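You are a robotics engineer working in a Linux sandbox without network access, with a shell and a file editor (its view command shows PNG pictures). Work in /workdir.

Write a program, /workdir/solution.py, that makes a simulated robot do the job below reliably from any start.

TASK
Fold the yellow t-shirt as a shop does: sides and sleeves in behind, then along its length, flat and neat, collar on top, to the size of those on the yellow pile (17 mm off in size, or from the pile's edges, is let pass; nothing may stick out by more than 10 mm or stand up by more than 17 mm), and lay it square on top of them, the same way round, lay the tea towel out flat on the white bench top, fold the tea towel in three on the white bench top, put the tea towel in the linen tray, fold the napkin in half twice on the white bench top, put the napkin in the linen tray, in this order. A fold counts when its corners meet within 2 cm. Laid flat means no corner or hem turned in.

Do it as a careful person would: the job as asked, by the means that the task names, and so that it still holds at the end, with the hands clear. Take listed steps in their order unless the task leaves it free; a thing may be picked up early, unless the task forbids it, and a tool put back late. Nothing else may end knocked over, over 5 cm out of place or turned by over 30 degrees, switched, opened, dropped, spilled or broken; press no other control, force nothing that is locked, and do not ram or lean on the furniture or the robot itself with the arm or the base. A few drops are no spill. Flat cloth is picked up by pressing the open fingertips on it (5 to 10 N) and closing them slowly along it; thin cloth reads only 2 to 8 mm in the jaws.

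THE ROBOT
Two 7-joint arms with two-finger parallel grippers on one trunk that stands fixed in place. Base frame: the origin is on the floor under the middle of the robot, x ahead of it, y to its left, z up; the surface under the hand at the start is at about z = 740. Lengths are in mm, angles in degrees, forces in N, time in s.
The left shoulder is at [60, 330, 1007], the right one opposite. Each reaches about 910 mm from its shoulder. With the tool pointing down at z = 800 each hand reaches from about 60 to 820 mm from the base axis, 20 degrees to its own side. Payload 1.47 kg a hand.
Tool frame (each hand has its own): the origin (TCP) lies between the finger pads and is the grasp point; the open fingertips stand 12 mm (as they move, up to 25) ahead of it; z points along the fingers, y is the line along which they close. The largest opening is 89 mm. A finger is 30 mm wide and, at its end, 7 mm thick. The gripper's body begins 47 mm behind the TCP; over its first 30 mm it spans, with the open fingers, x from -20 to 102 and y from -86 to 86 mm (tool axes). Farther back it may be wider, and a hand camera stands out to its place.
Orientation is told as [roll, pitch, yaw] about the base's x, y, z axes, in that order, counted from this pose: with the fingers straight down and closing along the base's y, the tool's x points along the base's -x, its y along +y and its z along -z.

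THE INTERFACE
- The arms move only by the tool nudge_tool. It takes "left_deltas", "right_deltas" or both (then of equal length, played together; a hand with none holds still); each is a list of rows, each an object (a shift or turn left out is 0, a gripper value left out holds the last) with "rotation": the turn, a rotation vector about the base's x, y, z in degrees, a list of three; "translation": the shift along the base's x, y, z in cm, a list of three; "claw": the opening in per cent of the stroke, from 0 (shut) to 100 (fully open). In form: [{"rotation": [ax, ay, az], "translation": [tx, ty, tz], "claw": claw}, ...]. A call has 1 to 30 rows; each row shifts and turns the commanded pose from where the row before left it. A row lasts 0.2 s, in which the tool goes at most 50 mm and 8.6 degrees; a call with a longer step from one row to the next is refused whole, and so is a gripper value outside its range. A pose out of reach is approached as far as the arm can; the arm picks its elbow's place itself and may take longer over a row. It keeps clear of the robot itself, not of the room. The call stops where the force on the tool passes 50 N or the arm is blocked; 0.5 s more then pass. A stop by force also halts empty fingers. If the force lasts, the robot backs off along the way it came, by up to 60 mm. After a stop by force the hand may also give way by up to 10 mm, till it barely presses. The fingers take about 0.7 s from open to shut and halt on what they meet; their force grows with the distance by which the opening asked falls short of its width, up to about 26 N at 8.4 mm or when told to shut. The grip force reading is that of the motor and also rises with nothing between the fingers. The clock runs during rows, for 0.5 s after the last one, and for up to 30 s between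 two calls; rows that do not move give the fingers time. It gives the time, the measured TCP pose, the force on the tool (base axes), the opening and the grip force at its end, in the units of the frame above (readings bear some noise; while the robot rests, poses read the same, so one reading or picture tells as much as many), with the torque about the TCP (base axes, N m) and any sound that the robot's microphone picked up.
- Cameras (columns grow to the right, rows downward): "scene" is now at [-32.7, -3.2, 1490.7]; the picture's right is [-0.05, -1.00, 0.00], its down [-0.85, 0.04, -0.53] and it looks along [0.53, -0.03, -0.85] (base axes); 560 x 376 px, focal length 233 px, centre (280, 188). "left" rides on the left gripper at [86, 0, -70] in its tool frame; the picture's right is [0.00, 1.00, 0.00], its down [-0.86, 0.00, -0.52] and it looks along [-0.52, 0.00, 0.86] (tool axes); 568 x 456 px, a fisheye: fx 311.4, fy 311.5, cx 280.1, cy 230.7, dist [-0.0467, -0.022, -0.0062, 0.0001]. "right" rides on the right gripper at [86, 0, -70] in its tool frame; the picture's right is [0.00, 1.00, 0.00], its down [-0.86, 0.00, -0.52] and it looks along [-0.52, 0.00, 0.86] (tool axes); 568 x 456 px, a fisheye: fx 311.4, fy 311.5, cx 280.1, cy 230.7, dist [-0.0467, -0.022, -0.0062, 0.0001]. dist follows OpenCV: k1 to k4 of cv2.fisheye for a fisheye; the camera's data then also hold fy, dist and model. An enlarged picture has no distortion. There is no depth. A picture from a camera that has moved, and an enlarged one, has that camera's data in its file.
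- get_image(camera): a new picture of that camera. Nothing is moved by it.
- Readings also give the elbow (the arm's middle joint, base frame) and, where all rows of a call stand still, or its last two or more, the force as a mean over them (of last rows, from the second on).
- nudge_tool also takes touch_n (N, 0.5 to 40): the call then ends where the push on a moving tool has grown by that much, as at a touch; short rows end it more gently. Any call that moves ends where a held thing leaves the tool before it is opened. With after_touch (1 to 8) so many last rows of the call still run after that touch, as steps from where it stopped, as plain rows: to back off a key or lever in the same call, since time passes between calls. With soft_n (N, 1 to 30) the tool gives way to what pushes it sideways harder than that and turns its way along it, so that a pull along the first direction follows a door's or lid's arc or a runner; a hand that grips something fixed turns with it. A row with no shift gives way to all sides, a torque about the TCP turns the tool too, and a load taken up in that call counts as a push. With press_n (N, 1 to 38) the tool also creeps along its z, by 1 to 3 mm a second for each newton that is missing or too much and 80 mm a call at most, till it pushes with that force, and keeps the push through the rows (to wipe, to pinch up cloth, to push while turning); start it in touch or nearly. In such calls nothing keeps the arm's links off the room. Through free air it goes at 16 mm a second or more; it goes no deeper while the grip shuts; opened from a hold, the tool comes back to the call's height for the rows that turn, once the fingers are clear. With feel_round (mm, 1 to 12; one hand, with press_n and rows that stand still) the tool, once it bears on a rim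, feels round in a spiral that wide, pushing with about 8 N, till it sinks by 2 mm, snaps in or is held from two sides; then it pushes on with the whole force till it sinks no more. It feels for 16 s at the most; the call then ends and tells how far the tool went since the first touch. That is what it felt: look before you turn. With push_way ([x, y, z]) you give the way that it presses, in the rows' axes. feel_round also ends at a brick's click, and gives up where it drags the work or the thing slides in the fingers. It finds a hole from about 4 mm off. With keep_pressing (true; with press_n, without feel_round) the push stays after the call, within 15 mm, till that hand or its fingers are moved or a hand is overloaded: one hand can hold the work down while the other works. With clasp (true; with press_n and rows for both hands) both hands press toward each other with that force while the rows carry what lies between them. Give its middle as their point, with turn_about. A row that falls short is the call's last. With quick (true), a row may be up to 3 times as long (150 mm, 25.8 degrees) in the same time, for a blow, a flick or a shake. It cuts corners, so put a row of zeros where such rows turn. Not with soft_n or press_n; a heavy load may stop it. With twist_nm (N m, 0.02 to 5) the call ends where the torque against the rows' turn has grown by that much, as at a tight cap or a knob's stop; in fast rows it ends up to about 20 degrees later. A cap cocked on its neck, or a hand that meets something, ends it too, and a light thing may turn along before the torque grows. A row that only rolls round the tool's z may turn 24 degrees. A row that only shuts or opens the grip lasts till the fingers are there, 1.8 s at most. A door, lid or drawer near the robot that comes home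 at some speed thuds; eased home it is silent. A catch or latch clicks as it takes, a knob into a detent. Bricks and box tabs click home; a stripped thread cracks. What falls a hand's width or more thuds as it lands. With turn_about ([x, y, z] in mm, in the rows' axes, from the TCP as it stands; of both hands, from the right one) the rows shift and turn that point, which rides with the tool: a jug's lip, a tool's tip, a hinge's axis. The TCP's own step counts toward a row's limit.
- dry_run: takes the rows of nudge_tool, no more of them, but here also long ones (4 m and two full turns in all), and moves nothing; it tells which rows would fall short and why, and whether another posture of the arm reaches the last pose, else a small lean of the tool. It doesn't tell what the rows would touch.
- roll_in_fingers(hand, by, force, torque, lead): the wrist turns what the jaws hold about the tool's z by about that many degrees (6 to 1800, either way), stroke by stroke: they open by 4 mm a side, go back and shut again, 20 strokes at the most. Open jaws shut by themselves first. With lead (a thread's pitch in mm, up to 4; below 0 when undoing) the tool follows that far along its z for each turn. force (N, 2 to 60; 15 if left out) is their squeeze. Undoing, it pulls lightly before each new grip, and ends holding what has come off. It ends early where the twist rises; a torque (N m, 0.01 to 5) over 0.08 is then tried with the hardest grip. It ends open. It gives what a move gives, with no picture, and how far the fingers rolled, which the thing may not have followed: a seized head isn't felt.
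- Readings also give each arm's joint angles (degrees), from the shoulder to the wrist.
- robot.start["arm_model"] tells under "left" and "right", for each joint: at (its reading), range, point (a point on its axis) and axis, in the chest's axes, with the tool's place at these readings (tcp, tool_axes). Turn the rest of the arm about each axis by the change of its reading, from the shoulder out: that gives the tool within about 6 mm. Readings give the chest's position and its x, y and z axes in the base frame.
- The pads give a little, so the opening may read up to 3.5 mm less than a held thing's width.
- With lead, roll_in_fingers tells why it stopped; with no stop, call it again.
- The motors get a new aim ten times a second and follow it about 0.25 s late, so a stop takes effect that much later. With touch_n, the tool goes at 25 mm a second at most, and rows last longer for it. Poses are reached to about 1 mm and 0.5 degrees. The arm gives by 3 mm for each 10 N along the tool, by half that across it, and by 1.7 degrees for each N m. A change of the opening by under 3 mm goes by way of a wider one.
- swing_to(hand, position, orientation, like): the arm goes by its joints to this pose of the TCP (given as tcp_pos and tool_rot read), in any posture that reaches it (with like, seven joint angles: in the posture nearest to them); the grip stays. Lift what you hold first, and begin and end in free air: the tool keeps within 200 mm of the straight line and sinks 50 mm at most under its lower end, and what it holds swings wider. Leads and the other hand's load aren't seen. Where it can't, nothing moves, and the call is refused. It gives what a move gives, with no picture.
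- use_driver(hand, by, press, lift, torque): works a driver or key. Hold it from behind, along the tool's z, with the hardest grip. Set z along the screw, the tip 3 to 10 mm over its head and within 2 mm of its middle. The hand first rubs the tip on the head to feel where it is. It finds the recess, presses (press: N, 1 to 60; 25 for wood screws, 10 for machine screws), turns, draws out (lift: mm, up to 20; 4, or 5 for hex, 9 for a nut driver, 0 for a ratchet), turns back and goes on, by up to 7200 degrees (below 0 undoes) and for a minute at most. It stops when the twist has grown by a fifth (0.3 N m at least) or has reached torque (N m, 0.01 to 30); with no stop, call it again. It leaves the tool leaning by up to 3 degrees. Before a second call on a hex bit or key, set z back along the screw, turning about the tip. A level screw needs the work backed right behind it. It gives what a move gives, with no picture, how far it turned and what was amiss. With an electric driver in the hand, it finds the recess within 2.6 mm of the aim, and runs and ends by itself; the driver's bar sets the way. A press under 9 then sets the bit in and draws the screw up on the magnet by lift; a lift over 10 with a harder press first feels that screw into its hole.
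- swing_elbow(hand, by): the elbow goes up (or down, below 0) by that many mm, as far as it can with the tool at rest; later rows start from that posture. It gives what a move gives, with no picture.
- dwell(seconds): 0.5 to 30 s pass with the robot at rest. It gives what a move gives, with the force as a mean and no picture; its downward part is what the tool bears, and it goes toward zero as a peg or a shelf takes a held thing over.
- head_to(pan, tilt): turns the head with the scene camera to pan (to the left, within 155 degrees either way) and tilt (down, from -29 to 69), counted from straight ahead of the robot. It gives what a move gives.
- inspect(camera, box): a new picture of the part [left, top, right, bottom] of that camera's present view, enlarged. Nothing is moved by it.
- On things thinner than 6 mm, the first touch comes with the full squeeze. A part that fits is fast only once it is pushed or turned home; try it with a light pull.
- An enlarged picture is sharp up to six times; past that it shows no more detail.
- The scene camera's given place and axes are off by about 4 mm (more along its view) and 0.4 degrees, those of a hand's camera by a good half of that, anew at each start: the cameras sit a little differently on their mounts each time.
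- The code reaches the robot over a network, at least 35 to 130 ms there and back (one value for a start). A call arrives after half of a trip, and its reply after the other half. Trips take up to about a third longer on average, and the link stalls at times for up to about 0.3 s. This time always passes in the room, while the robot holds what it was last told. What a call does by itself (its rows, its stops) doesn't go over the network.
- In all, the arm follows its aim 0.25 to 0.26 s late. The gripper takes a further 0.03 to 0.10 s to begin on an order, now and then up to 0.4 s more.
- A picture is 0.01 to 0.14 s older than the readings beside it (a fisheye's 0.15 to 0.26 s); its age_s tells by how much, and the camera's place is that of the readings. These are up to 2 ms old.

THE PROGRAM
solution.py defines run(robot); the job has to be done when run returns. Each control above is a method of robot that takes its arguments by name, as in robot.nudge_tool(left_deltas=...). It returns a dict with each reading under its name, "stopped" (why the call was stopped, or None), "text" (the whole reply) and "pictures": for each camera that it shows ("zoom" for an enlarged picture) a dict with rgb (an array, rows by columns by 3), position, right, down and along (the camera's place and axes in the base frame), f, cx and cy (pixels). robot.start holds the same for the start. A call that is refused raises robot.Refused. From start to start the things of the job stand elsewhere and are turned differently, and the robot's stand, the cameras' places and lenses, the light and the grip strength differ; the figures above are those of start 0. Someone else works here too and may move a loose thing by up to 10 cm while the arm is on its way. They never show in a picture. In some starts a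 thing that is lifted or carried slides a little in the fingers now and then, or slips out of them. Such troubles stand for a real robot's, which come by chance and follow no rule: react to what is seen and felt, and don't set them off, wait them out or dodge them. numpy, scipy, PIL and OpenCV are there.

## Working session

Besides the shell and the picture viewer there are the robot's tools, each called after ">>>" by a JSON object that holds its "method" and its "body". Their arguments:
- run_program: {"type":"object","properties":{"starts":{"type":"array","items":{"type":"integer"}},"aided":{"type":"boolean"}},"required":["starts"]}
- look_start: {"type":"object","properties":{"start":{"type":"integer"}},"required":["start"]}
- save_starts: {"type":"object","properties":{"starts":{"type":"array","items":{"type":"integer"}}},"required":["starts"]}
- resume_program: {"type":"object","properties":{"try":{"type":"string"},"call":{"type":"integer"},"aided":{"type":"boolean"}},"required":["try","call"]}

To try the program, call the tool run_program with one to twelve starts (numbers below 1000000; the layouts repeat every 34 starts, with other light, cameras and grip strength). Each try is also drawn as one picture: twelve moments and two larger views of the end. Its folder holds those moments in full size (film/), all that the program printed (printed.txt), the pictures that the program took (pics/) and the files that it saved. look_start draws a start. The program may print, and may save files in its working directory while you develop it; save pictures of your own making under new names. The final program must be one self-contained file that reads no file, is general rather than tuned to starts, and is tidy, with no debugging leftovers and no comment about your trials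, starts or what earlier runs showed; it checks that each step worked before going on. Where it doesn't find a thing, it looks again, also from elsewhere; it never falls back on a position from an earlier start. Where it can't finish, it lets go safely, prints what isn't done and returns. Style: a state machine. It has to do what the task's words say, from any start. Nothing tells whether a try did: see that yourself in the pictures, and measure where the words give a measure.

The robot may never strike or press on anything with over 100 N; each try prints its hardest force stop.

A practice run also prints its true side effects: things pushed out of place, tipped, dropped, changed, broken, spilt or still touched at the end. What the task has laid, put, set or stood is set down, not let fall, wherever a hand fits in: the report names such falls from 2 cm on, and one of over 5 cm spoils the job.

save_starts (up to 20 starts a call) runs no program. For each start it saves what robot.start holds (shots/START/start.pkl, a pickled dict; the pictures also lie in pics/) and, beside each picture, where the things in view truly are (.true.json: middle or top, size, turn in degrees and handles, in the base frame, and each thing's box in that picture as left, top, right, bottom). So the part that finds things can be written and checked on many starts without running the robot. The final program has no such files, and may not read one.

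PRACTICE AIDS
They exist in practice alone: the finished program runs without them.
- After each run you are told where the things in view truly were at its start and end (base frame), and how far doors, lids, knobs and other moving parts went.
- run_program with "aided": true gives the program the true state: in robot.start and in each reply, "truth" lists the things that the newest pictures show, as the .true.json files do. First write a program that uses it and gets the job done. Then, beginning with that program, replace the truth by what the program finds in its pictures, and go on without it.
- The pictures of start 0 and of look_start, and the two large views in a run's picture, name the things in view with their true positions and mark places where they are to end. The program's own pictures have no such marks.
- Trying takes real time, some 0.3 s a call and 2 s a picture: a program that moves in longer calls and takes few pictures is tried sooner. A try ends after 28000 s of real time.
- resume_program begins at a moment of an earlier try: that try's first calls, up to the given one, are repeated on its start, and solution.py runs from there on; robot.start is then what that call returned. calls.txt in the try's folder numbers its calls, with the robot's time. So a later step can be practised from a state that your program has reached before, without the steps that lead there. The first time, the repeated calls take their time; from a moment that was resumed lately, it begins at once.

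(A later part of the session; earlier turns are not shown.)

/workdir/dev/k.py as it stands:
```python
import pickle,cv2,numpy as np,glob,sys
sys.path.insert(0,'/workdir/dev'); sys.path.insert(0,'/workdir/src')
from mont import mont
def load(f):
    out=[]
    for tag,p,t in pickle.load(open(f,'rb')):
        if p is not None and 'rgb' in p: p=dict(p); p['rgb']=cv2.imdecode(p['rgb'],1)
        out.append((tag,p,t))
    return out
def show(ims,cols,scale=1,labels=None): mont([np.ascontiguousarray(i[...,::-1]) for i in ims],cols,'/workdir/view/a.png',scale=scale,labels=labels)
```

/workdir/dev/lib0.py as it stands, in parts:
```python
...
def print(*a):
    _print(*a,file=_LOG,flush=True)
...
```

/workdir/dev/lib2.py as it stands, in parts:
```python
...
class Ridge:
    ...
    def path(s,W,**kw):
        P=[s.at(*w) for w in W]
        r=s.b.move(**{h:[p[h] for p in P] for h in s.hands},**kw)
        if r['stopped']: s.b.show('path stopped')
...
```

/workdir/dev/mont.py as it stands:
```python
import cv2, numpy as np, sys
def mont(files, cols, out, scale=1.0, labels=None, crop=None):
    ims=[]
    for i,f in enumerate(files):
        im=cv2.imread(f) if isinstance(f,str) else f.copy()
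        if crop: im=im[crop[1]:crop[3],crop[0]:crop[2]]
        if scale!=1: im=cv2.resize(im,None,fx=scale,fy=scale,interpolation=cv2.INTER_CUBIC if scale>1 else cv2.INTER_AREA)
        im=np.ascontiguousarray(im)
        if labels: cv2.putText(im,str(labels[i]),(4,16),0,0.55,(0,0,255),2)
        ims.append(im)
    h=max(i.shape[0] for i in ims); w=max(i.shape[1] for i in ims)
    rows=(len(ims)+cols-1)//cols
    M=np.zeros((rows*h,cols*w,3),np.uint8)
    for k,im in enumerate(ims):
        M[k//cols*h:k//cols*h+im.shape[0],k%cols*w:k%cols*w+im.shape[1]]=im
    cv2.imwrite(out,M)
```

```bash
cd /workdir; cat dev/s5.py dev/n1.py dev/hook.py dev/nb.py dev/b.sh
```

```text
def state(tag,eyes,near,look=True):
    TAG[0]=tag
    s=find_stack(eyes,near) if look else None
    b=sorted(truth('folded yellow t-shirt'),key=lambda t:-t['centre'][2]); t=truth('yellow t-shirt')
    P=Box(b[0]['centre'][:2],nearest(b[0]['yaw']+90,0,180),229,189) if b else near
    L=lambda x:P.local(np.array(x)[...,:2]).round().astype(int).tolist()
    log(' ',tag,stamp(),'pile',P,'seen',s and (L(s.middle),round(s.direction-P.direction,1)),*(['cor',L(t[0]['corners']),'top',t[0]['top_z']-782] if t else []))
    return s,P
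def shirt(arms):
    eyes=Eyes(arms); arms.stow(); arms.call('head_to',pan=0,tilt=58); TAG[0]='cal'; eyes.calibrate()
    TAG[0]='flat'; f=shirt_frame(eyes.find('t-shirt','yellow',2)); body=f.wide
    tuck_side(arms,f,1)
    TAG[0]='one'; g=shirt_frame(eyes.find('t-shirt','yellow',4))
    tuck_side(arms,Box(g.at(0,(body-g.wide)/2),g.direction,g.long,body),-1)
    TAG[0]='two'; o=eyes.find('t-shirt','yellow',7); g=o.sides(o.box()); g2=o.extent(g.direction); g=Box(g.at(g.local(g2.middle)[0]),g.direction,g2.long,g.wide); log(' two',stamp(),g,[np.round(o.span(g,s,s+80)) for s in(-200,-40,100)])
    TAG[0]='nap'; nap=eyes.find('napkin','pink').points[::4]
    TAG[0]='pile'; home=find_pile(eyes,g2); ob=np.r_[nap,o.points[::4]]; r=route_out(home,ob); log(' route',r[0],r[-1])
    draw_pile(arms,r); TAG[0]='park'; pile=find_pile(eyes,g2,r[-1])
    if length(pile.middle-r[-1].middle)>12 or abs(pile.direction-r[-1].direction)>5:
        log(' off',pile); draw_pile(arms,[pile,r[-1]]); pile=find_pile(eyes,g2,r[-1])
    log(' parked',stamp(),pile,[(b['centre'],b['yaw']+90) for b in truth('folded yellow t-shirt')])
    TAG[0]='fold'; arms.stow(); fold_onto_pile(arms,g,pile); withdraw(arms,['left'])
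    state('laid',eyes,pile); TAG[0]='pat'; arms.stow()
    if PATF:
        for h,goal in Ridge(arms,left=(-70,-90,-5),right=(70,90,-5)).poses(pile.at(-85),pile.direction+180,PILE_HEIGHT+110).items(): arms.swing(h,goal)
        pat_fold(arms,pile)
    pat_shoulders(arms,pile); arms.stow(['left']); s,P=state('patted',eyes,pile)
    _pp=push_pile
    def pp(arms,a,b):
        log('   push',a,'->',b); _pp(arms,a,b)
    globals()['push_pile']=pp
    TAG[0]='ret'; ok=return_pile(arms,eyes,pile,home,nap); log(' home',ok,home); state('back',eyes,home)
def run(robot):
    L=layout(robot)
    V={0:dict(),1:dict(FOLD_TOE=0,PAT_IN=6),2:dict(FOLD_TOE=16),3:dict(FOLD_INSET=11,PAT_IN=10),4:dict(FOLD_INSET=25,PATF=0),5:dict(LIFT_SPEED=70,PAT_IN=6),
       6:dict(SIDE_TAPER={1:3,-1:2}),7:dict(SIDE_TAPER={1:4,-1:3},SIDE_FOLD=82,PATF=0),9:dict(FOLD_SPEED=45,PAT_AHEAD=90),11:dict(FOLD_DRAG=40,FOLD_TOE=16,PAT_IN=14),12:dict(FOLD_ROLL=62,FOLD_INSET=12,FOLD_DRAG=0),31:dict(FOLD_OPENING=72,FOLD_HANG=189,FOLD_TOE=0,PAT_IN=10,PAT_AHEAD=90)}[L]
    globals().update(dict(PATF=1),**V); log('L',L,V)
    guarded(shirt,Arms(robot)); dump()
PILES={15:[772,-306,-62], 17:[755,-325,-59], 0: [632.0, -317.0, -88.0], 2: [754.0, -271.0, -101.0], 3: [645.0, -354.0, -90.0], 4: [828.0, -337.0, -99.0], 5: [794.0, -233.0, -95.0], 8: [650.0, -355.0, -87.0], 12: [730.0, -322.0, -56.0], 19: [711.0, -428.0, -86.0], 29: [653.0, -318.0, -84.0], 1: [771, -314, -68], 6: [810, -400, -81], 7: [639, -357, -81], 9: [766, -290, -113], 11: [692, -431, -92], 31: [881, -225, -85], 10: [709, -313, -80], 26: [696, -411, -75]}
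def away(arms):
    c=truth('yellow t-shirt')[0]['centre']
    pinch(arms,{'right':(np.array([c[0]+20,c[1]]),0,0)},40,thickness=3)
    arms.move([{'right':([c[0],c[1],1100],)},{'right':([760,-560,1080],orient(0,40))},{'right':([840,-660,850],)}],speed=240); arms.open(['right'],60)
    arms.move([{'right':([640,-480,1000],orient(0))}],speed=240)
def cor(name):
    t=truth(name)[0]; return np.array(t['own_corners'])[:,:2],int(t['top_z']-740),t.get('lies_open')
def D(c,i,j): return round(length(c[i]-c[j]))
def spread(c): return max(D(c,i,j) for i in range(4) for j in range(4))
def I(x): return np.round(x).astype(int).tolist()
def towel(arms,eyes,front,lane,home,parked):
    TAG[0]='heap'; o=eyes.find('tea towel','blue',5)
    if not pull_apart(arms,o,lane): return log(' pull failed')
    TAG[0]='tri'; o=eyes.scan('blue',2)
    if not hang_and_lay(arms,o,np.array([max(280,front+10),lane])): return log(' hang failed')
    TAG[0]='flat'; o=eyes.find('tea towel','blue',1); c,top,op=cor('tea towel'); b=o.sides(o.box())
    log(' flat',b,I(o.outside(b.corners())),'sides',[D(c,i,(i+1)%4) for i in range(4)],'top',top,str(op))
    pass
    if not fold_in_three(arms,b): return log(' three failed')
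    TAG[0]='three'; o=eyes.find('tea towel','blue',5); e=b.at(-b.long/2)[0]; b=o.sides(o.box()); c,top,op=cor('tea towel')
    log(' three',b,'slid',round(e-b.at(-b.long/2)[0]),'DCBA',I(b.local(c)),'top',top)
    TAG[0]='fetch'; parked.middle[0]=max(parked.middle[0],b.corners()[:,0].max()+145); ok=slide_tray(arms,tray_route(home,parked)); tray=find_tray(eyes,parked); log(' parked',ok,tray,'err',I(tray.middle-parked.middle))
    TAG[0]='carry'; ok=carry_towel(arms,b,tray)
    TAG[0]='tray1'; eyes.from_above('left',tray.middle,15,330); c,top,op=cor('tea towel'); log(' tray',ok,'DCBA',I(tray.local(c)),'top',top,str(op))
    return tray
def napkin(arms,eyes,front,tray,pile):
    TAG[0]='nap'; o=eyes.find('napkin','pink'); x=max(front+160,400); fetch_napkin(arms,o.box(),float(np.clip(pile-155,front+140,x)),np.array([x,-50.]))
    TAG[0]='slid'; o=eyes.find('napkin','pink'); b=o.sides(o.box()); log(' slid',b)
    if not fold_in_half(arms,b): return log(' half failed')
    TAG[0]='half'; o=eyes.find('napkin','pink',2); b=o.sides(o.box()); c,top,op=cor('napkin'); log(' half',b,I(b.local(c)),'top',top)
    if not fold_in_quarters(arms,b): return log(' quarter failed')
    TAG[0]='quart'; o=eyes.find('napkin','pink',4); b=o.sides(o.box(90)); c,top,op=cor('napkin'); log(' quart',b,'SPREAD',spread(c),I(b.local(c)),'top',top,str(op))
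    if tray is None: return
    ok=carry_napkin(arms,b,tray)
    TAG[0]='tray2'; eyes.from_above('left',tray.middle,15,280); c,top,op=cor('napkin'); log(' tray',ok,'SPREAD',spread(c),I(tray.local(c)),'top',top,str(op))
def clear(arms):
    arms.open(HANDS,45)
    for h in HANDS:
        if arms.position(h)[2]<900: arms.shift([h],(0,30,120))
def job(arms):
    eyes=Eyes(arms); arms.stow(); arms.call('head_to',pan=0,tilt=58); TAG[0]='cal'; eyes.calibrate(); front=eyes.front_edge()
    TAG[0]='nap'; nap=eyes.find('napkin','pink'); lane=max(25,nap.extreme(90)[1]+265,60); eyes.take(); away(arms)
    TAG[0]='tray'; home=find_tray(eyes); lane=min(lane,home.corners()[:,1].min()-215)
    p=PILES[L_[0]]; p=Box(p[:2],p[2]+90,229,189); lane=max(lane,p.corners()[:,1].max()+195); parked=home.moved((max(front+160,400)+270,lane),0); log(' lane',round(lane),'home',home)
    T=[None]; guarded(lambda:T.__setitem__(0,towel(arms,eyes,front,lane,home,parked))); clear(arms); guarded(napkin,arms,eyes,front,T[0],p.corners()[:,0].min())
    if T[0]: clear(arms); arms.stow(); TAG[0]='back'; t=find_tray(eyes,T[0],'wood blue pink'); ok=slide_tray(arms,[t]+tray_route(home,parked)[-2::-1]); t=find_tray(eyes,home,'wood blue pink'); log(' back',stamp(),ok,I(t.middle-home.middle),round(t.direction-home.direction,1))
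L_=[0]
def run(robot):
    L=L_[0]=layout(robot)
    V=VARIANTS[L]; globals().update(V); log('L',L,' '.join(f"{k.lower().replace('opening','op')}={v}" for k,v in V.items()))
    guarded(job,Arms(robot)); dump()
# ---- dev hooks
import time, pickle, builtins, traceback
np.set_printoptions(precision=1, suppress=True, linewidth=200)
_LOG=open('log.txt','w'); _T0=time.time(); _KEEP=[]; _A=[None]; TAG=['']
def log(*a): builtins.print(*[round(x,1) if isinstance(x,float) else x for x in a],file=_LOG,flush=True)
def stamp(): return f"[{_A[0].readings['clock']:.0f}/{time.time()-_T0:.0f}]"
def truth(name): return [t for t in _A[0].readings.get('truth',[]) if t['name']==name]
def dump(): pickle.dump(_KEEP,open('keep.pkl','wb'))
STARTS= {0: [440, 466, 1000], 1: [425, 183, 1073], 2: [460, 446, 985], 3: [408, 220, 1031], 4: [410, 214, 1024], 5: [503, 418, 1041], 6: [404, 226, 1078], 7: [389, 346, 1063], 8: [387, 254, 1074], 9: [381, 420, 1063], 10: [426, 425, 1087], 11: [410, 215, 1065], 12: [477, 450, 1014], 13: [410, 214, 1041], 14: [391, 248, 1068], 15: [482, 370, 1012], 16: [428, 175, 1076], 17: [476, 407, 1068], 18: [425, 323, 1002], 19: [417, 200, 1075], 20: [431, 261, 1078], 21: [500, 414, 996], 22: [415, 205, 1053], 23: [419, 379, 1087], 24: [442, 371, 987], 25: [419, 197, 1023], 26: [426, 266, 1012], 27: [419, 196, 1075], 28: [452, 454, 1009], 29: [484, 420, 999], 30: [468, 234, 982], 31: [451, 404, 1087], 32: [456, 450, 1048], 33: [443, 230, 979]}
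def layout(robot):
    p=np.array(robot.start['left_tcp_pos'])
    return min(STARTS,key=lambda s:np.linalg.norm(p-STARTS[s]))
_call=Arms.call
def _logged(self,name,**kw):
    _A[0]=self
    r=_call(self,name,**kw)
    st=r.get('stopped')
    if st and 'as much as was asked' not in st: log('  STOP',stamp(),TAG[0],name,st[:130])
    tx=r.get('text') or ''
    if not st and 'short' in tx: log('  SHORT',stamp(),TAG[0],tx[max(0,tx.index('short')-80):][:220].replace('\n',' '))
    if name in('get_image','inspect'):
        p=dict(r['pictures']['zoom' if name=='inspect' else kw['camera']]); p['rgb']=cv2.imencode('.png',np.ascontiguousarray(p['rgb']))[1]
        _KEEP.append((TAG[0]+':'+kw['camera'][0]+('z' if name=='inspect' else ''),p,r.get('truth')))
    if kw.get('press_n')==2.5: log('  pinch',stamp(),*[f"{h[0]}{self.opening(h)}" for h in HANDS if h+'_deltas' in kw])
    return r
Arms.call=_logged
def note(tag,obj): _KEEP.append((tag,None,obj))
def bx(b): return f"({b.middle[0]:.0f},{b.middle[1]:.0f}) {b.direction:.1f}deg {b.long:.0f}x{b.wide:.0f}"
Box.__repr__=bx
def guarded(f,*a):
    try: f(*a)
    except Exception as e: log('EXC',stamp(),repr(e)[:250],[l.strip()[-60:] for l in traceback.format_exc().split('\n') if 'line' in l][-5:-1])
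STS=[0,2,3,5,8,10,11,12,15,17,26,29]
PILES={15:[772,-306,-62], 17:[755,-325,-59], 0: [632.0, -317.0, -88.0], 2: [754.0, -271.0, -101.0], 3: [645.0, -354.0, -90.0], 4: [828.0, -337.0, -99.0], 5: [794.0, -233.0, -95.0], 8: [650.0, -355.0, -87.0], 12: [730.0, -322.0, -56.0], 19: [711.0, -428.0, -86.0], 29: [653.0, -318.0, -84.0], 1: [771, -314, -68], 6: [810, -400, -81], 7: [639, -357, -81], 9: [766, -290, -113], 11: [692, -431, -92], 31: [881, -225, -85], 10: [709, -313, -80], 26: [696, -411, -75]}
def D(c,i,j): return round(length(c[i]-c[j]))
def spread(c): return max(D(c,i,j) for i in range(4) for j in range(4))
def I(x): return np.round(x).astype(int).tolist()
def nap(arms,look=True):
    for cam in ('scene','right','left'):
        if look: arms.call('get_image',camera=cam)
        t=truth('napkin')
        if t: break
        look=True
    t=t[0]; return np.array(t['own_corners'])[:,:2],int(t['top_z']-740)
def sides(c): return [D(c,j,(j+1)%4) for j in range(4)]
def napbox(c):
    d=np.mean([nearest(bearing(c[(j+1)%4]-c[j]),0,90) for j in range(4)]); return Box(c.mean(0),d,270,270)
def prepare(arms):
    """dump the shirt, slide the napkin to the work place (truth)"""
    arms.call('head_to',pan=0,tilt=58); arms.call('get_image',camera='scene')
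    s=truth('yellow t-shirt')[0]; c=s['centre']; front=s['own_corners'][0][0]-30
    arms.stow(['left'])
    pinch(arms,{'right':(np.array([c[0]+20,c[1]]),0,0)},40,thickness=3)
    arms.move([{'right':([c[0],c[1],1100],)},{'right':([760,-560,1080],orient(0,40))},{'right':([840,-660,850],)}],speed=240); arms.open(['right'],60)
    arms.move([{'right':([640,-480,1000],orient(0))}],speed=240)
    p=PILES[layout(arms.robot)]; p=Box(p[:2],p[2]+90,229,189)
    c,_=nap(arms); x=max(front+160,400); fetch_napkin(arms,napbox(c),float(np.clip(p.corners()[:,0].min()-155,front+140,x)),np.array([x,-50.]))
    return front
#!/bin/bash
cd /workdir; dev/mk.sh src/a_core.py src/b_vision.py src/c_cloth.py src/d_shirt.py src/e_linen.py src/f_napkin.py "$@" && python3 dev/names.py; date
```

```bash
cd /workdir; cat dev/e3.py dev/e4.py dev/var.py; sed -n '/the napkin/,$p' keep/src_r29/e_linen.py; cat dev/post.sh dev/w.py; ls runs/031 runs/031/* | head -40
```

```text
def dumpshirt(arms):
    arms.call('head_to',pan=0,tilt=58); arms.call('get_image',camera='scene')
    s=truth('yellow t-shirt')[0]; c=s['centre']; front=s['own_corners'][0][0]-30
    arms.stow(['right'])
    pinch(arms,{'left':(np.array([c[0]+20,c[1]]),0,0)},40,thickness=3)
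    arms.move([{'left':([c[0],c[1],1100],)},{'left':([780,c[1]+130,1080],orient(0,40))},{'left':([900,c[1]+160,850],)}],speed=240); arms.open(['left'],60)
    arms.move([{'left':([640,400,1000],orient(0))}],speed=240)
    return front
def rel(c,b):
    l=b.local(c)-[-b.long/2,-b.wide/2]; return I(l)
def job(arms):
    eyes=Eyes(arms); front=dumpshirt(arms); x=max(front+160,400)
    TAG[0]='nap'; arms.stow(); eyes.take(); c,_=nap(arms,False); b=napbox(c); s=out_of_reach(b)
    if s>15: slide_napkin(arms,b,s+5); c,_=nap(arms); b=napbox(c); log(' slid',s,sides(c))
    if not fold_in_half(arms,b,np.array([x,40.])): return log(' half failed')
    def see(tag,h):
        TAG[0]=tag; o=eyes.find('napkin','pink',h); c,top=nap(arms,False); return o,c,top
    o,c,top=see('half',2); b=o.sides(o.box()); b=b.moved(b.middle+b.local(c)[:,0].mean()*unit(b.direction)+(c.mean(0)[1]-b.at(0,-b.wide/2)[1]-2)*unit(90))
    log(' half',b,I(b.local(c)),'top',top)
    if not fold_in_quarters(arms,b): return log(' quarter failed')
    o,c,top=see('quart',4); b=o.sides(o.box()); log(' quart',b,'SPREAD',spread(c),rel(c,b),'top',top)
    ok=carry_napkin(arms,b,Box(b.middle+[120,0],0,210,350),0)
    o,c,top=see('tray',4); b=o.sides(o.box()); log(' tray',b,'SPREAD',spread(c),rel(c,b),'top',top)
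def run(robot):
    L=layout(robot); V=VARIANTS[L]; globals().update(V); log('L',L,' '.join(f"{k.lower().replace('opening','op').replace('quarter','q').replace('crease','c')}={v}" for k,v in V.items()))
    guarded(job,Arms(robot)); dump()
MODE={2:'A',10:'A',23:'A',9:'B',12:'B',28:'B',18:'C',7:'C',29:'C',3:'D',5:'D',17:'D'}
def job(arms,L):
    m=MODE[L]; eyes=Eyes(arms); arms.call('head_to',pan=-20,tilt=58); arms.call('get_image',camera='scene'); front=195; arms.stow()
    if m=='D':
        c=truth('yellow t-shirt')[0]['centre']
        pinch(arms,{'left':(np.array([c[0]+20,c[1]]),0,0)},40,thickness=3)
        arms.move([{'left':([c[0],c[1],1100],)},{'left':([780,c[1]+130,1080],orient(0,40))},{'left':([900,c[1]+160,850],)}],speed=240); arms.open(['left'],60)
        arms.move([{'left':([640,400,1000],orient(0))}],speed=240)
    c,_=nap(arms); b=napbox(c); goal=b.moved((345,-270),0)
    route={'A':[b,goal],'D':[b,b.moved((350,b.middle[1]+30),0),b.moved((350,-140),0),b.moved((400,-50),0)]}.get(m,[b,b.moved((345,-540),0),goal])
    rub(arms,'right',[(s.at(0,45 if m in 'BC' else 70),s.direction) for s in route],0,2.0,heading=-90)
    c,t0=nap(arms); b=napbox(c); arms.stow(['right'])
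    r=Ridge(arms,left=(113,-90,0),right=(-113,-90,0)); d=b.direction+(90 if m in 'AC' else 0)
    r.pinch(b.middle,d,72,tries=1); TAG[0]='p'; c2,t=nap(arms); log(' MODE',m,'pre',sides(c),t0,'post',sides(c2),t)
    r.release(b.middle,d,4,0,ahead=0); withdraw(arms)
    if m=='D': return
    c,_=nap(arms); b=napbox(c); k=int(np.argmin(c.sum(1))); over={2:20,10:30,23:40,9:25,12:35,28:45,18:20,7:30,29:40}[L]; roll={2:70,10:70,23:80,9:55,12:55,28:70,18:45,7:80,29:60}[L]
    spot=c[k]+unit(b.direction+45)*85; end=np.array([front-over,-585])+unit(10)*85
    mid=np.array([spot[0]+30,-540])
    rub(arms,'right',[(spot,b.direction),(mid,-35),(end,-35)],0,2.0,heading=-45)
    c,_=nap(arms); z=truth('napkin')[0]['own_corners'][k][2]; log(' corner',I(c[k]),z)
    ax=orient(-90,0,roll); at=lambda back,op:(np.array([front-7-back,c[k][1],739])-ax[:,2]*tip_ahead(10),ax,op)
    arms.open(['right'],45); p=at(50,45); arms.swing('right',(p[0]+[0,0,120],ax)); log(' j',arms.readings['right_joint angles'])
    arms.move([{'right':p}],rest=1); TAG[0]='pre'; eyes.take('right'); arms.move([{'right':at(0,45)}],touch_n=4); log(' tip',I(arms.tip('right'))); TAG[0]='in'; eyes.take('right')
    arms.play({'right':[{"claw":claw(w),"translation":[0,0,0.001]} for w in (35,25,15,8)]+[{"claw":0},STILL]}); log(' w',arms.opening('right'),arms.readings['right_ft_force'])
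    arms.move([{'right':(arms.position('right')+[30,0,90],)},{'right':([330,-520,1010],orient(-90,0,20))}]); TAG[0]='up'; eyes.take('right'); eyes.take(); log(' up',arms.opening('right'),nap(arms,False)[1])
def run(robot):
    L=layout(robot); log('L',L); guarded(job,Arms(robot),L); dump()
A=dict(QUARTER_TILTS=(-22,-22),QUARTER_INSETS=(25,27)); C=dict(QUARTER_TILTS=(-42,0),QUARTER_INSETS=(24,19))
VARIANTS={0:dict(),
 2:dict(A,CREASE_IN=18,CREASE_OPENING=34),
 3:dict(C,CREASE_SHOVE=0),
 5:dict(QUARTER_LIFT=15,CREASE_IN=32,CREASE_OPENING=48),
 8:dict(A,QUARTER_LIFT=42,CREASE_ROLL=10),
 10:dict(C,QUARTER_LIFT=42,CREASE_IN=32,CREASE_OPENING=48,CREASE_SHOVE=0),
 11:dict(QUARTER_OPENING=42,CREASE_DROP=4.5),
 12:dict(A,QUARTER_OPENING=42,CREASE_DRAG=60),
 15:dict(C,QUARTER_OPENING=70,CREASE_IN=18,CREASE_OPENING=34,CREASE_DROP=4.5),
 17:dict(QUARTER_DRAG=85,CREASE_DROP=1.5),
 26:dict(A,QUARTER_ROLL=25,CREASE_IN=32,CREASE_OPENING=48,CREASE_DROP=4.5),
 29:dict(C,QUARTER_OPENING=42,QUARTER_LIFT=20,CREASE_ROLL=45)}
# ---------------------------------------------------------------- the napkin

NAPKIN_SIZE = 270.0
SLIDE_AHEAD = 45.0
HALF_INSET = 22.0
HALF_OPENING = 72.0
NAPKIN_ROLL = 48.0
NAPKIN_TILT, NAPKIN_PACE = 14.0, 3.5
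QUARTER_AT = 35.0           # from the first crease to the hand on the second
QUARTER_OPENING, QUARTER_TILT, QUARTER_DRAG, QUARTER_ROLL = 64.0, 14.0, 70.0, 45.0
CREASE_IN, CREASE_OPENING, CREASE_ROLL, CREASE_DROP, CREASE_DRAG = 10.0, 44.0, 30.0, 2.5, 40.0


def fetch_napkin(arms, box, lane, place):
    """Slides the napkin along a lane in front of the pile to where both hands reach it."""
    route = [box, box.moved((lane, box.middle[1]), 0), box.moved((lane, max(box.middle[1], place[1] - 90)), 0), box.moved(place, 0)]
    rub(arms, "right", [(step.at(0, SLIDE_AHEAD), step.direction) for step in route], 0, 2.0, heading=-90)


def lay_double(ridge, middle, direction, end, toward, hang, roll, drag):
    """Lifts a ridge till both halves hang free, and lays them out on each other."""
    ridge.sweep(middle, direction, [(0, 50), (-20, hang + 45)], speed=130)
    ridge.lay(end, toward, hang, 4, roll, drag=drag)
    held = ridge.held()
    ridge.release(end, toward, 3, roll)
    return held


def fold_in_half(arms, box):
    """Folds the napkin so that the crease lies on the left."""
    grip, direction = box.long / 2 - HALF_INSET, box.direction + 90
    ridge = Ridge(arms, left=(grip, -90, NAPKIN_TILT), right=(-grip, -90, NAPKIN_TILT))
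    held = ridge.pinch(box.middle, direction, HALF_OPENING, help_up=35, pace=NAPKIN_PACE)
    if held:
        held = lay_double(ridge, box.middle, direction, box.at(0, 100), direction, (box.wide - HALF_OPENING) / 2 + 6, NAPKIN_ROLL, 35)
    else:
        ridge.sweep(box.middle, direction, [(0, 4)])
        ridge.release(box.middle, direction, 4, 0, ahead=0)
    withdraw(arms)
    return held


def fold_in_quarters(arms, box):
    """Folds the halved napkin across and turns it, so that the second crease lies on the left."""
    spot, direction = box.at(0, box.wide / 2 - QUARTER_AT), box.direction + 180
    ridge = Ridge(arms, left=(0, -90, QUARTER_TILT))
    hang = math.hypot((box.long - QUARTER_OPENING) / 2, box.wide - QUARTER_AT) + 5
    held = ridge.pinch(spot, direction, QUARTER_OPENING, thickness=2, clear=8, pace=NAPKIN_PACE)
    ridge = Ridge(arms, left=(0, -90, 0))
    held = held and lay_double(ridge, spot, direction, box.at(15, 90), 90, hang, QUARTER_ROLL, QUARTER_DRAG)
    withdraw(arms, ["left"])
    return held


def carry_napkin(arms, box, tray):
    """Takes the folded napkin by its second crease, which holds all layers, and lays it on the towel."""
    spot, hang = box.at(box.long / 2 - CREASE_IN), box.long
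    ridge = Ridge(arms, left=(0, -90, 0))
    held = ridge.pinch(spot, box.direction, CREASE_OPENING, thickness=2, clear=14, pace=NAPKIN_PACE, drop=CREASE_DROP)
    if held:
        toward, end = tray.direction + 90, tray.at(0, 45)
        ridge.sweep(spot, box.direction, [(10, 50), (30, hang + 70)], speed=130)
        ridge.lay(end, toward, hang, 19, CREASE_ROLL, floor=12, drag=CREASE_DRAG, speed=100)
        held = ridge.held()
        ridge.release(end, toward, 18, CREASE_ROLL, ahead=15)
    else:
        ridge.release(spot, box.direction, 5, 0, ahead=0)
    withdraw(arms, ["left"])
    return held
#!/bin/bash
# post.sh N : keep the pickles of run N and print its logs
cd /workdir; date; n=$(printf %03d $1); mkdir -p keep/r$1
for d in $(ls -d runs/${n}_start* | sort -t t -k3 -n); do s=${d##*start}; cp $d/keep.pkl keep/r$1/$s.pkl 2>/dev/null; cat $d/log.txt | sed -e 's/array//g' -e 's/np.float64//g' -e 's/\.0\b//g' -e 's/, /,/g' | awk '/^  pinch/{printf " p(%s %s)",$3,$4; next}{printf "\n%s",$0}' | cut -c1-330; done
import sys; sys.path.insert(0,'/workdir/dev')
from k import *
# usage: w.py dir cols scale tags [starts]
d,cols,scale,tags=sys.argv[1],int(sys.argv[2]),float(sys.argv[3]),sys.argv[4].split(',')
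import os,re
fs=sorted(glob.glob(f'/workdir/keep/{d}/*.pkl'),key=lambda f:int(os.path.basename(f)[:-4]))
if len(sys.argv)>5: fs=[f'/workdir/keep/{d}/{s}.pkl' for s in sys.argv[5:]]
ims=[];labs=[]
for f in fs:
    K=load(f)
    for t in tags:
        m=[(tag,p) for tag,p,_ in K if p is not None and re.fullmatch(t,tag)]
        if m:
            im=m[-1][1]['rgb']; h,w=im.shape[:2]; s=min(480/w,400/h); im=cv2.resize(im,None,fx=s,fy=s,interpolation=cv2.INTER_AREA)
            c=np.zeros((400,480,3),np.uint8); c[:im.shape[0],:im.shape[1]]=im[:400,:480]
        else: c=np.zeros((400,480,3),np.uint8)
        ims.append(c); labs.append(os.path.basename(f)[:-4]+' '+(m[-1][0] if m else t))
show(ims,cols,scale,labs)ls: cannot access 'runs/031': No such file or directory
ls: cannot access 'runs/031/*': No such file or directory
```

View /workdir/start0/pics/000_scene.png

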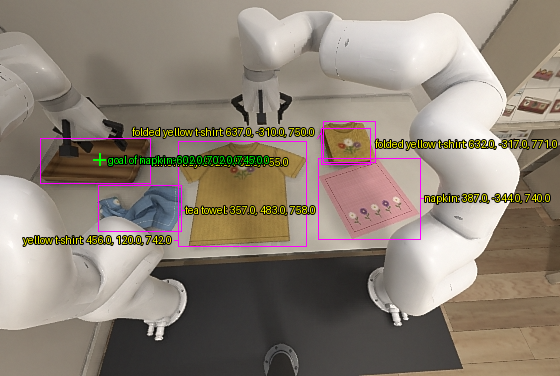

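```bash
cd /workdir; ls -t dev/*.py | tr '\n' ' '; echo; ls keep; grep -l -i napkin dev/*.py | tr '\n' ' '; echo; python3 - <<'E'
import sys; sys.path.insert(0,'dev')
from k import *
K=load('keep/r28/2.pkl') if os.path.exists('keep/r28/2.pkl') else None
print([t for t,_,_ in K])
for t,p,tr in K[::-1]:
    m=[x for x in tr or [] if x['name'] in('napkin','tea towel')]
    if len(m)==2: print(t,m); break
E
```

```text
dev/e4.py dev/t8.py dev/var.py dev/e3.py dev/e2.py dev/nb.py dev/t7.py dev/n1.py dev/e1.py dev/mock.py dev/names.py dev/t6.py dev/t5.py dev/s5.py dev/t4.py dev/s4.py dev/hook.py dev/old_d_shirt_tow.py dev/s3.py dev/w.py dev/t3.py dev/s2.py dev/t2.py dev/t1.py dev/k.py dev/s1.py dev/lib3.py dev/e15.py dev/e14.py dev/e13.py dev/e12.py dev/e11.py dev/lib2.py dev/e10.py dev/e9.py dev/e8.py dev/lib1.py dev/e7.py dev/lay.py dev/e6.py dev/lib0.py dev/e5.py dev/v.py dev/vw.py dev/kin.py dev/mont.py 
014_start62
014_start63
017_start12
017_start28
017_start7
r18
r19
r21
r23
r24
r25
r26
r28
r29
r30
r31
s20
src_r29
dev/e1.py dev/e10.py dev/e11.py dev/e12.py dev/e13.py dev/e14.py dev/e15.py dev/e3.py dev/e4.py dev/e5.py dev/e6.py dev/e7.py dev/e8.py dev/e9.py dev/lay.py dev/n1.py dev/nb.py dev/s1.py dev/s4.py dev/s5.py dev/t1.py dev/t4.py dev/t7.py dev/t8.py Traceback (most recent call last):
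  File "<stdin>", line 3, in <module>
NameError: name 'os' is not defined. Did you forget to import 'os'?
```

```bash
cd /workdir; for r in 26 28; do echo R$r; for d in runs/0${r}_start*; do echo -n "${d##*start}: "; grep -E "^ (half|quart|tray|slid)|failed" $d/log.txt | tail -4 | sed -e 's/, /,/g' | cut -c1-120 | tr '\n' '|'; echo; done; done
```

```text
R26
0:  slid (404,-52) 4.9deg 261x253| half (396,3) 6.0deg 262x108 [[-133,-49],[-127,-55],[137,-52],[135,-40]] top 12| quart (330,58) -11.2deg 96x108 SPREAD 57 [[45,-29],[-6,-40],[49,-55],[48,-40]] top 30 0.17| tray True SPREAD 62 [[28,-35],[-22,-37],[37,-57],[33,-43]] top 59 0.13|
10:  tray True DCBA [[-85,-166],[-149,56],[40,145],[70,-128]] top 59 0.38| slid (392,-60) 1.4deg 266x260| half failed|
11:  slid (400,-52) -0.4deg 269x269| half (400,-1) -0.7deg 270x108 [[-137,-48],[-134,-49],[136,-52],[128,-51]] top 11| quart (355,-5) -0.4deg 96x109 SPREAD 29 [[52,-38],[31,-40],[35,-61],[50,-40]] top 23 0.16| tray True SPREAD 40 [[49,-45],[30,-42],[18,-71],[45,-46]] top 31 0.15|
12:  slid (394,-66) 3.8deg 252x250| half (348,-53) -19.0deg 237x72 [[-132,-8],[-112,20],[128,-40],[79,59]] top 36| quart (306,-49) -8.5deg 77x87 SPREAD 81 [[38,-19],[24,-7],[42,-29],[29,51]] top 17 0.1| tray False SPREAD 76 [[-334,-139],[-343,-124],[-330,-142],[-336,-66]] top 16 0.11|
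15:  slid (402,-55) -0.2deg 268x269| half (402,1) 0.3deg 265x112 [[-134,-45],[-133,-52],[136,-57],[135,-54]] top 11| quart (400,4) 3.0deg 119x112 SPREAD 77 [[60,-28],[-14,-49],[52,-58],[61,-41]] top 20 0.2| tray True SPREAD 82 [[66,-3],[3,-51],[55,-52],[67,-1]] top 34 0.2|
17:  tray True DCBA [[-329,-136],[-312,156],[89,122],[70,-168]] top 33 0.91| slid (392,-151) -21.0deg 265x80|
2:  tray True DCBA [[-94,-151],[-92,143],[-170,36],[62,-113]] top 44 0.39| slid (397,-58) 13.0deg 261x263| half failed|
26:  slid (401,-51) -0.5deg 269x269| half (404,2) -2.7deg 270x94 [[-141,-24],[-131,-44],[137,-49],[109,-45]] top 12| quart (383,8) -3.8deg 122x99 SPREAD 27 [[68,-25],[54,-48],[63,-50],[45,-37]] top 22 0.19| tray True SPREAD 27 [[64,-32],[51,-46],[52,-57],[43,-37]] top 44 0.16|
29:  slid (397,-52) -0.1deg 269x269| half (396,2) 0.8deg 269x114 [[-133,-54],[-131,-54],[138,-57],[136,-59]] top 4| quart (345,-6) -6.0deg 102x112 SPREAD 36 [[47,-22],[16,-38],[47,-56],[50,-51]] top 29 0.17| tray True SPREAD 35 [[42,-37],[14,-42],[36,-67],[47,-55]] top 39 0.16|
3:  tray True DCBA [[-196,1],[-58,163],[71,143],[56,-128]] top 45 0.42| slid (405,-65) 4.6deg 262x252| half failed|
5:  slid (397,-59) -1.2deg 268x268| half (400,-7) 0.3deg 272x114 [[-133,-57],[-136,-48],[134,-55],[131,-42]] top 14| quart (362,-11) -10.4deg 107x112 SPREAD 33 [[55,-45],[57,-32],[48,-56],[57,-24]] top 36 0.17| tray True SPREAD 64 [[64,-60],[55,-62],[28,-89],[67,-37]] top 61 0.17|
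8:  tray True DCBA [[-56,-169],[-116,79],[49,144],[66,-140]] top 56 0.39| slid (402,-51) 1.5deg 267x268| half failed|
R28
0:  slid (405,-55) 4.5deg 262x244| half (396,10) 7.5deg 265x113 [[-135,-57],[-125,-50],[142,-50],[132,-50]] top 17| quart (368,65) 82.7deg 119x112 SPREAD 38 [[-68,39],[-31,34],[-58,60],[-61,46]] top 22 0.2| tray True SPREAD 49 [[-44,-45],[-30,-4],[-70,-31],[-51,-42]] top 40 0.17|
10:  tray False DCBA [[-35,-168],[-182,-49],[-105,67],[92,-124]] top 60 0.29| slid (395,-53) -4.1deg 264x263| half failed|
11:  tray True DCBA [[-45,-164],[-79,131],[44,149],[80,-116]] top 34 0.34| slid (398,-52) -0.1deg 269x269| half failed|
12:  tray True DCBA [[-91,-136],[-76,156],[80,149],[93,-129]] top 25 0.4| slid (399,-53) 0.6deg 268x269| half failed|
15:  tray True DCBA [[-62,-141],[-68,153],[69,145],[89,-143]] top 29 0.36| slid (399,-63) -2.3deg 261x245|
17:  tray True DCBA [[-65,-143],[-64,150],[84,147],[84,-139]] top 20 0.35| slid (401,-58) 1.4deg 265x261| half failed|
2:  slid (388,-56) 6.2deg 262x265| half (380,-4) 4.1deg 263x87 [[-135,-41],[-122,-46],[143,-4],[121,-51]] top 10| quart (358,50) 80.2deg 118x83 SPREAD 45 [[-53,36],[-23,47],[-61,22],[-47,45]] top 15 0.16| tray True SPREAD 49 [[-44,-37],[-38,1],[-38,-48],[-45,-46]] top 32 0.13|
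26:  tray True DCBA [[-45,-146],[-40,143],[-125,31],[88,-129]] top 44 0.39| slid (401,-48) 0.7deg 269x270| half failed|
29:  pull failed| slid (638,-106) -33.3deg 768x218| half failed|
3:  slid (399,-66) 1.0deg 265x257| half (402,-1) -1.8deg 260x67 [[-132,-41],[-130,-3],[126,-37],[100,-32]] top 18| quart (413,48) 69.4deg 117x79 SPREAD 40 [[-58,56],[-55,30],[-51,40],[-25,33]] top 16 0.15| tray True SPREAD 29 [[-39,-55],[-38,-46],[-50,-39],[-30,-27]] top 34 0.14|
5:  slid (399,-52) -0.2deg 270x269| half (398,13) 0.4deg 273x74 [[-140,-20],[-122,-39],[140,-29],[106,-32]] top 13| quart (424,62) 84.6deg 128x75 SPREAD 34 [[-61,23],[-33,43],[-65,33],[-34,23]] top 15 0.15| tray True SPREAD 44 [[-31,-47],[-48,-16],[-26,-54],[-18,-20]] top 39 0.12|
8:  tray True DCBA [[-60,-149],[-67,143],[77,146],[83,-139]] top 25 0.35| slid (400,-54) 0.4deg 268x268|
```

```bash
cd /workdir; for f in e5 e7 e9 e11 e13 e15; do echo "== $f"; grep -n -i -E "napkin|^def |^#" dev/$f.py | cut -c1-170 | head -12; done; python3 - <<'E'
import sys; sys.path.insert(0,'dev')
from k import *
K=load('keep/r28/0.pkl')
for t,p,tr in K[::-1]:
    m=[x for x in tr or [] if x['name'] in('napkin','tea towel')]
    if len(m)==2: print(t,m); break
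E
```

```text
== e5
1:def pinch3(b,h,xy,R,opening,force,step=6,twist=0,extra=0,swing=True):
12:def run(robot):
15:    t=tr(b,'napkin',0); c=np.array(t['own_corners'])[:,:2]
32:        b.move(right=[(q+d*35,),(q+d*55+[0,0,8],)],speed=25); b.pic(h); tr(b,'napkin'); p=(q+d*55)[:2]
33:    b.move(**{h:([*p,850],None,0)},speed=100); b.show('lifted'); b.pic(h); tr(b,'napkin')
== e7
1:def ang(v): return math.degrees(math.atan2(v[1],v[0]))
2:def best_yaw(h,p,psi):
5:def nap(b,cam):
6:    b.pic(cam); t=b.truth('napkin')
7:    if not t: b.pic(); t=b.truth('napkin')
9:def trial(b,h,p,psi,op=60,lean=0,force=7,step=6,lift=None,out=None,tag=''):
32:def run(robot):
35:    t=b.truth('napkin')[0]
== e9
2:def state(b,h,box=None):
5:    t=b.truth('napkin')[0]; c=np.array(t['own_corners'])
7:def crows(a,c,step): 
9:def down(b,h,p,psi,op,force,first=False):
14:def up(b,h): b.move(**{h:(b.pos(h)+[0,0,35],)},speed=150)
15:def run(robot):
17:    b.scene=robot.start['pictures']['scene']; t=b.truth('napkin')[0]; rng=np.random.default_rng(L)
== e11
1:def napkin(b,V):
2:    m,a=frame(corners(b,'napkin','start',False)); by=b.truth('white bench top')[0]['top'][1]
6:    m,a=frame(corners(b,'napkin','slid'))
10:    g.path([(m,phi,60),(m-d*30,phi,150)],speed=130); print(g.widths()); corners(b,'napkin','hang')
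13:    c=corners(b,'napkin','fold1'); print('   gaps',np.linalg.norm(c[0]-c[1]).round(),np.linalg.norm(c[2]-c[3]).round())
22:    g.path([(m,phi,60),(m-d*60,phi,150)],speed=130); print(g.widths()); corners(b,'napkin','hang2')
25:    c=corners(b,'napkin','fold2'); print('   spread',max(np.linalg.norm(p-q) for p in c for q in c).round(),b.truth('napkin')[0]['corners'])
27:    K=np.array(b.truth('napkin')[0]['corners'])[:,:2]; mc=K.mean(0); edge=mc+d*(np.sort((K-mc)@d)[2:].mean())
30:    g.path([(m,phi,60),(m-d*40,phi,170)],speed=130); print(g.widths()); b.pic('right'); corners(b,'napkin','hang3')
33:    c=corners(b,'napkin','carried'); print('   spread',max(np.linalg.norm(p-q) for p in c for q in c).round(),b.truth('napkin')[0]['corners'])
34:def run(robot):
42:    try: begin(b); napkin(b,V)
== e13
1:def top(b,h):
2:    b.pic(h); t=b.truth('napkin')
3:    if not t: b.pic(); t=b.truth('napkin')
5:def crow(a,c,step,dz=-.1):
7:def attempt(b,h,c,inward,mode,d,op,force=7,upto=6,rise=0,first=False):
20:def run(robot):
22:    b.scene=robot.start['pictures']['scene']; t=b.truth('napkin')[0]
== e15
1:def away(b):
6:def laydown(g,m0,phi,L,r,zend=4,drag=45,z0=0,r0=None):
11:def towel(b,V):
58:def napkin(b,V):
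59:    b.pic(); m,a=frame(np.array(b.truth('napkin')[0]['own_corners'])[:,:2]); x0=b.truth('white bench top')[0]['top'][0]-370
63:    m,a=frame(look(b,'napkin','slid',zoom=False)); phi=a+90; d=dirv(phi); r=V['nroll']; op=V['nop']
69:    c=look(b,'napkin','fold1'); print('   gaps',dist(c,0,1),dist(c,2,3))
76:    c=look(b,'napkin','fold2',120,140); print('   spread',spread(c))
82:    c=look(b,'napkin','in tray',200,220); print('   spread',spread(c),'off',(np.array(b.truth('napkin')[0]['centre'][:2])-tc).round())
83:def run(robot):
91:    for f in (towel,napkin):
back:l [{'name': 'tea towel', 'centre': [598.0, 699.0, 748.0], 'corners': [[506.0, 564.0, 749.0], [669.0, 550.0, 746.0], [693.0, 834.0, 746.0], [536.0, 856.0, 746.0]], 'top_z': 766.0, 'own_corners': [[506.0, 564.0, 749.0], [536.0, 856.0, 746.0], [693.0, 834.0, 746.0], [669.0, 550.0, 746.0]], 'lies_open': 0.37}, {'name': 'napkin', 'centre': [603.0, 713.0, 757.0], 'corners': [[529.0, 669.0, 767.0], [650.0, 667.0, 749.0], [659.0, 753.0, 761.0], [557.0, 762.0, 770.0]], 'top_z': 779.0, 'own_corners': [[553.0, 655.0, 761.0], [570.0, 698.0, 750.0], [529.0, 669.0, 767.0], [546.0, 658.0, 760.0]], 'lies_open': 0.18}]
```

```bash
cd /workdir; python3 dev/w.py r26 4 0.8 'slid:sz,half:sz,quart:sz,tray2:l' 11 15 29; echo ok
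```

```text
ok
```

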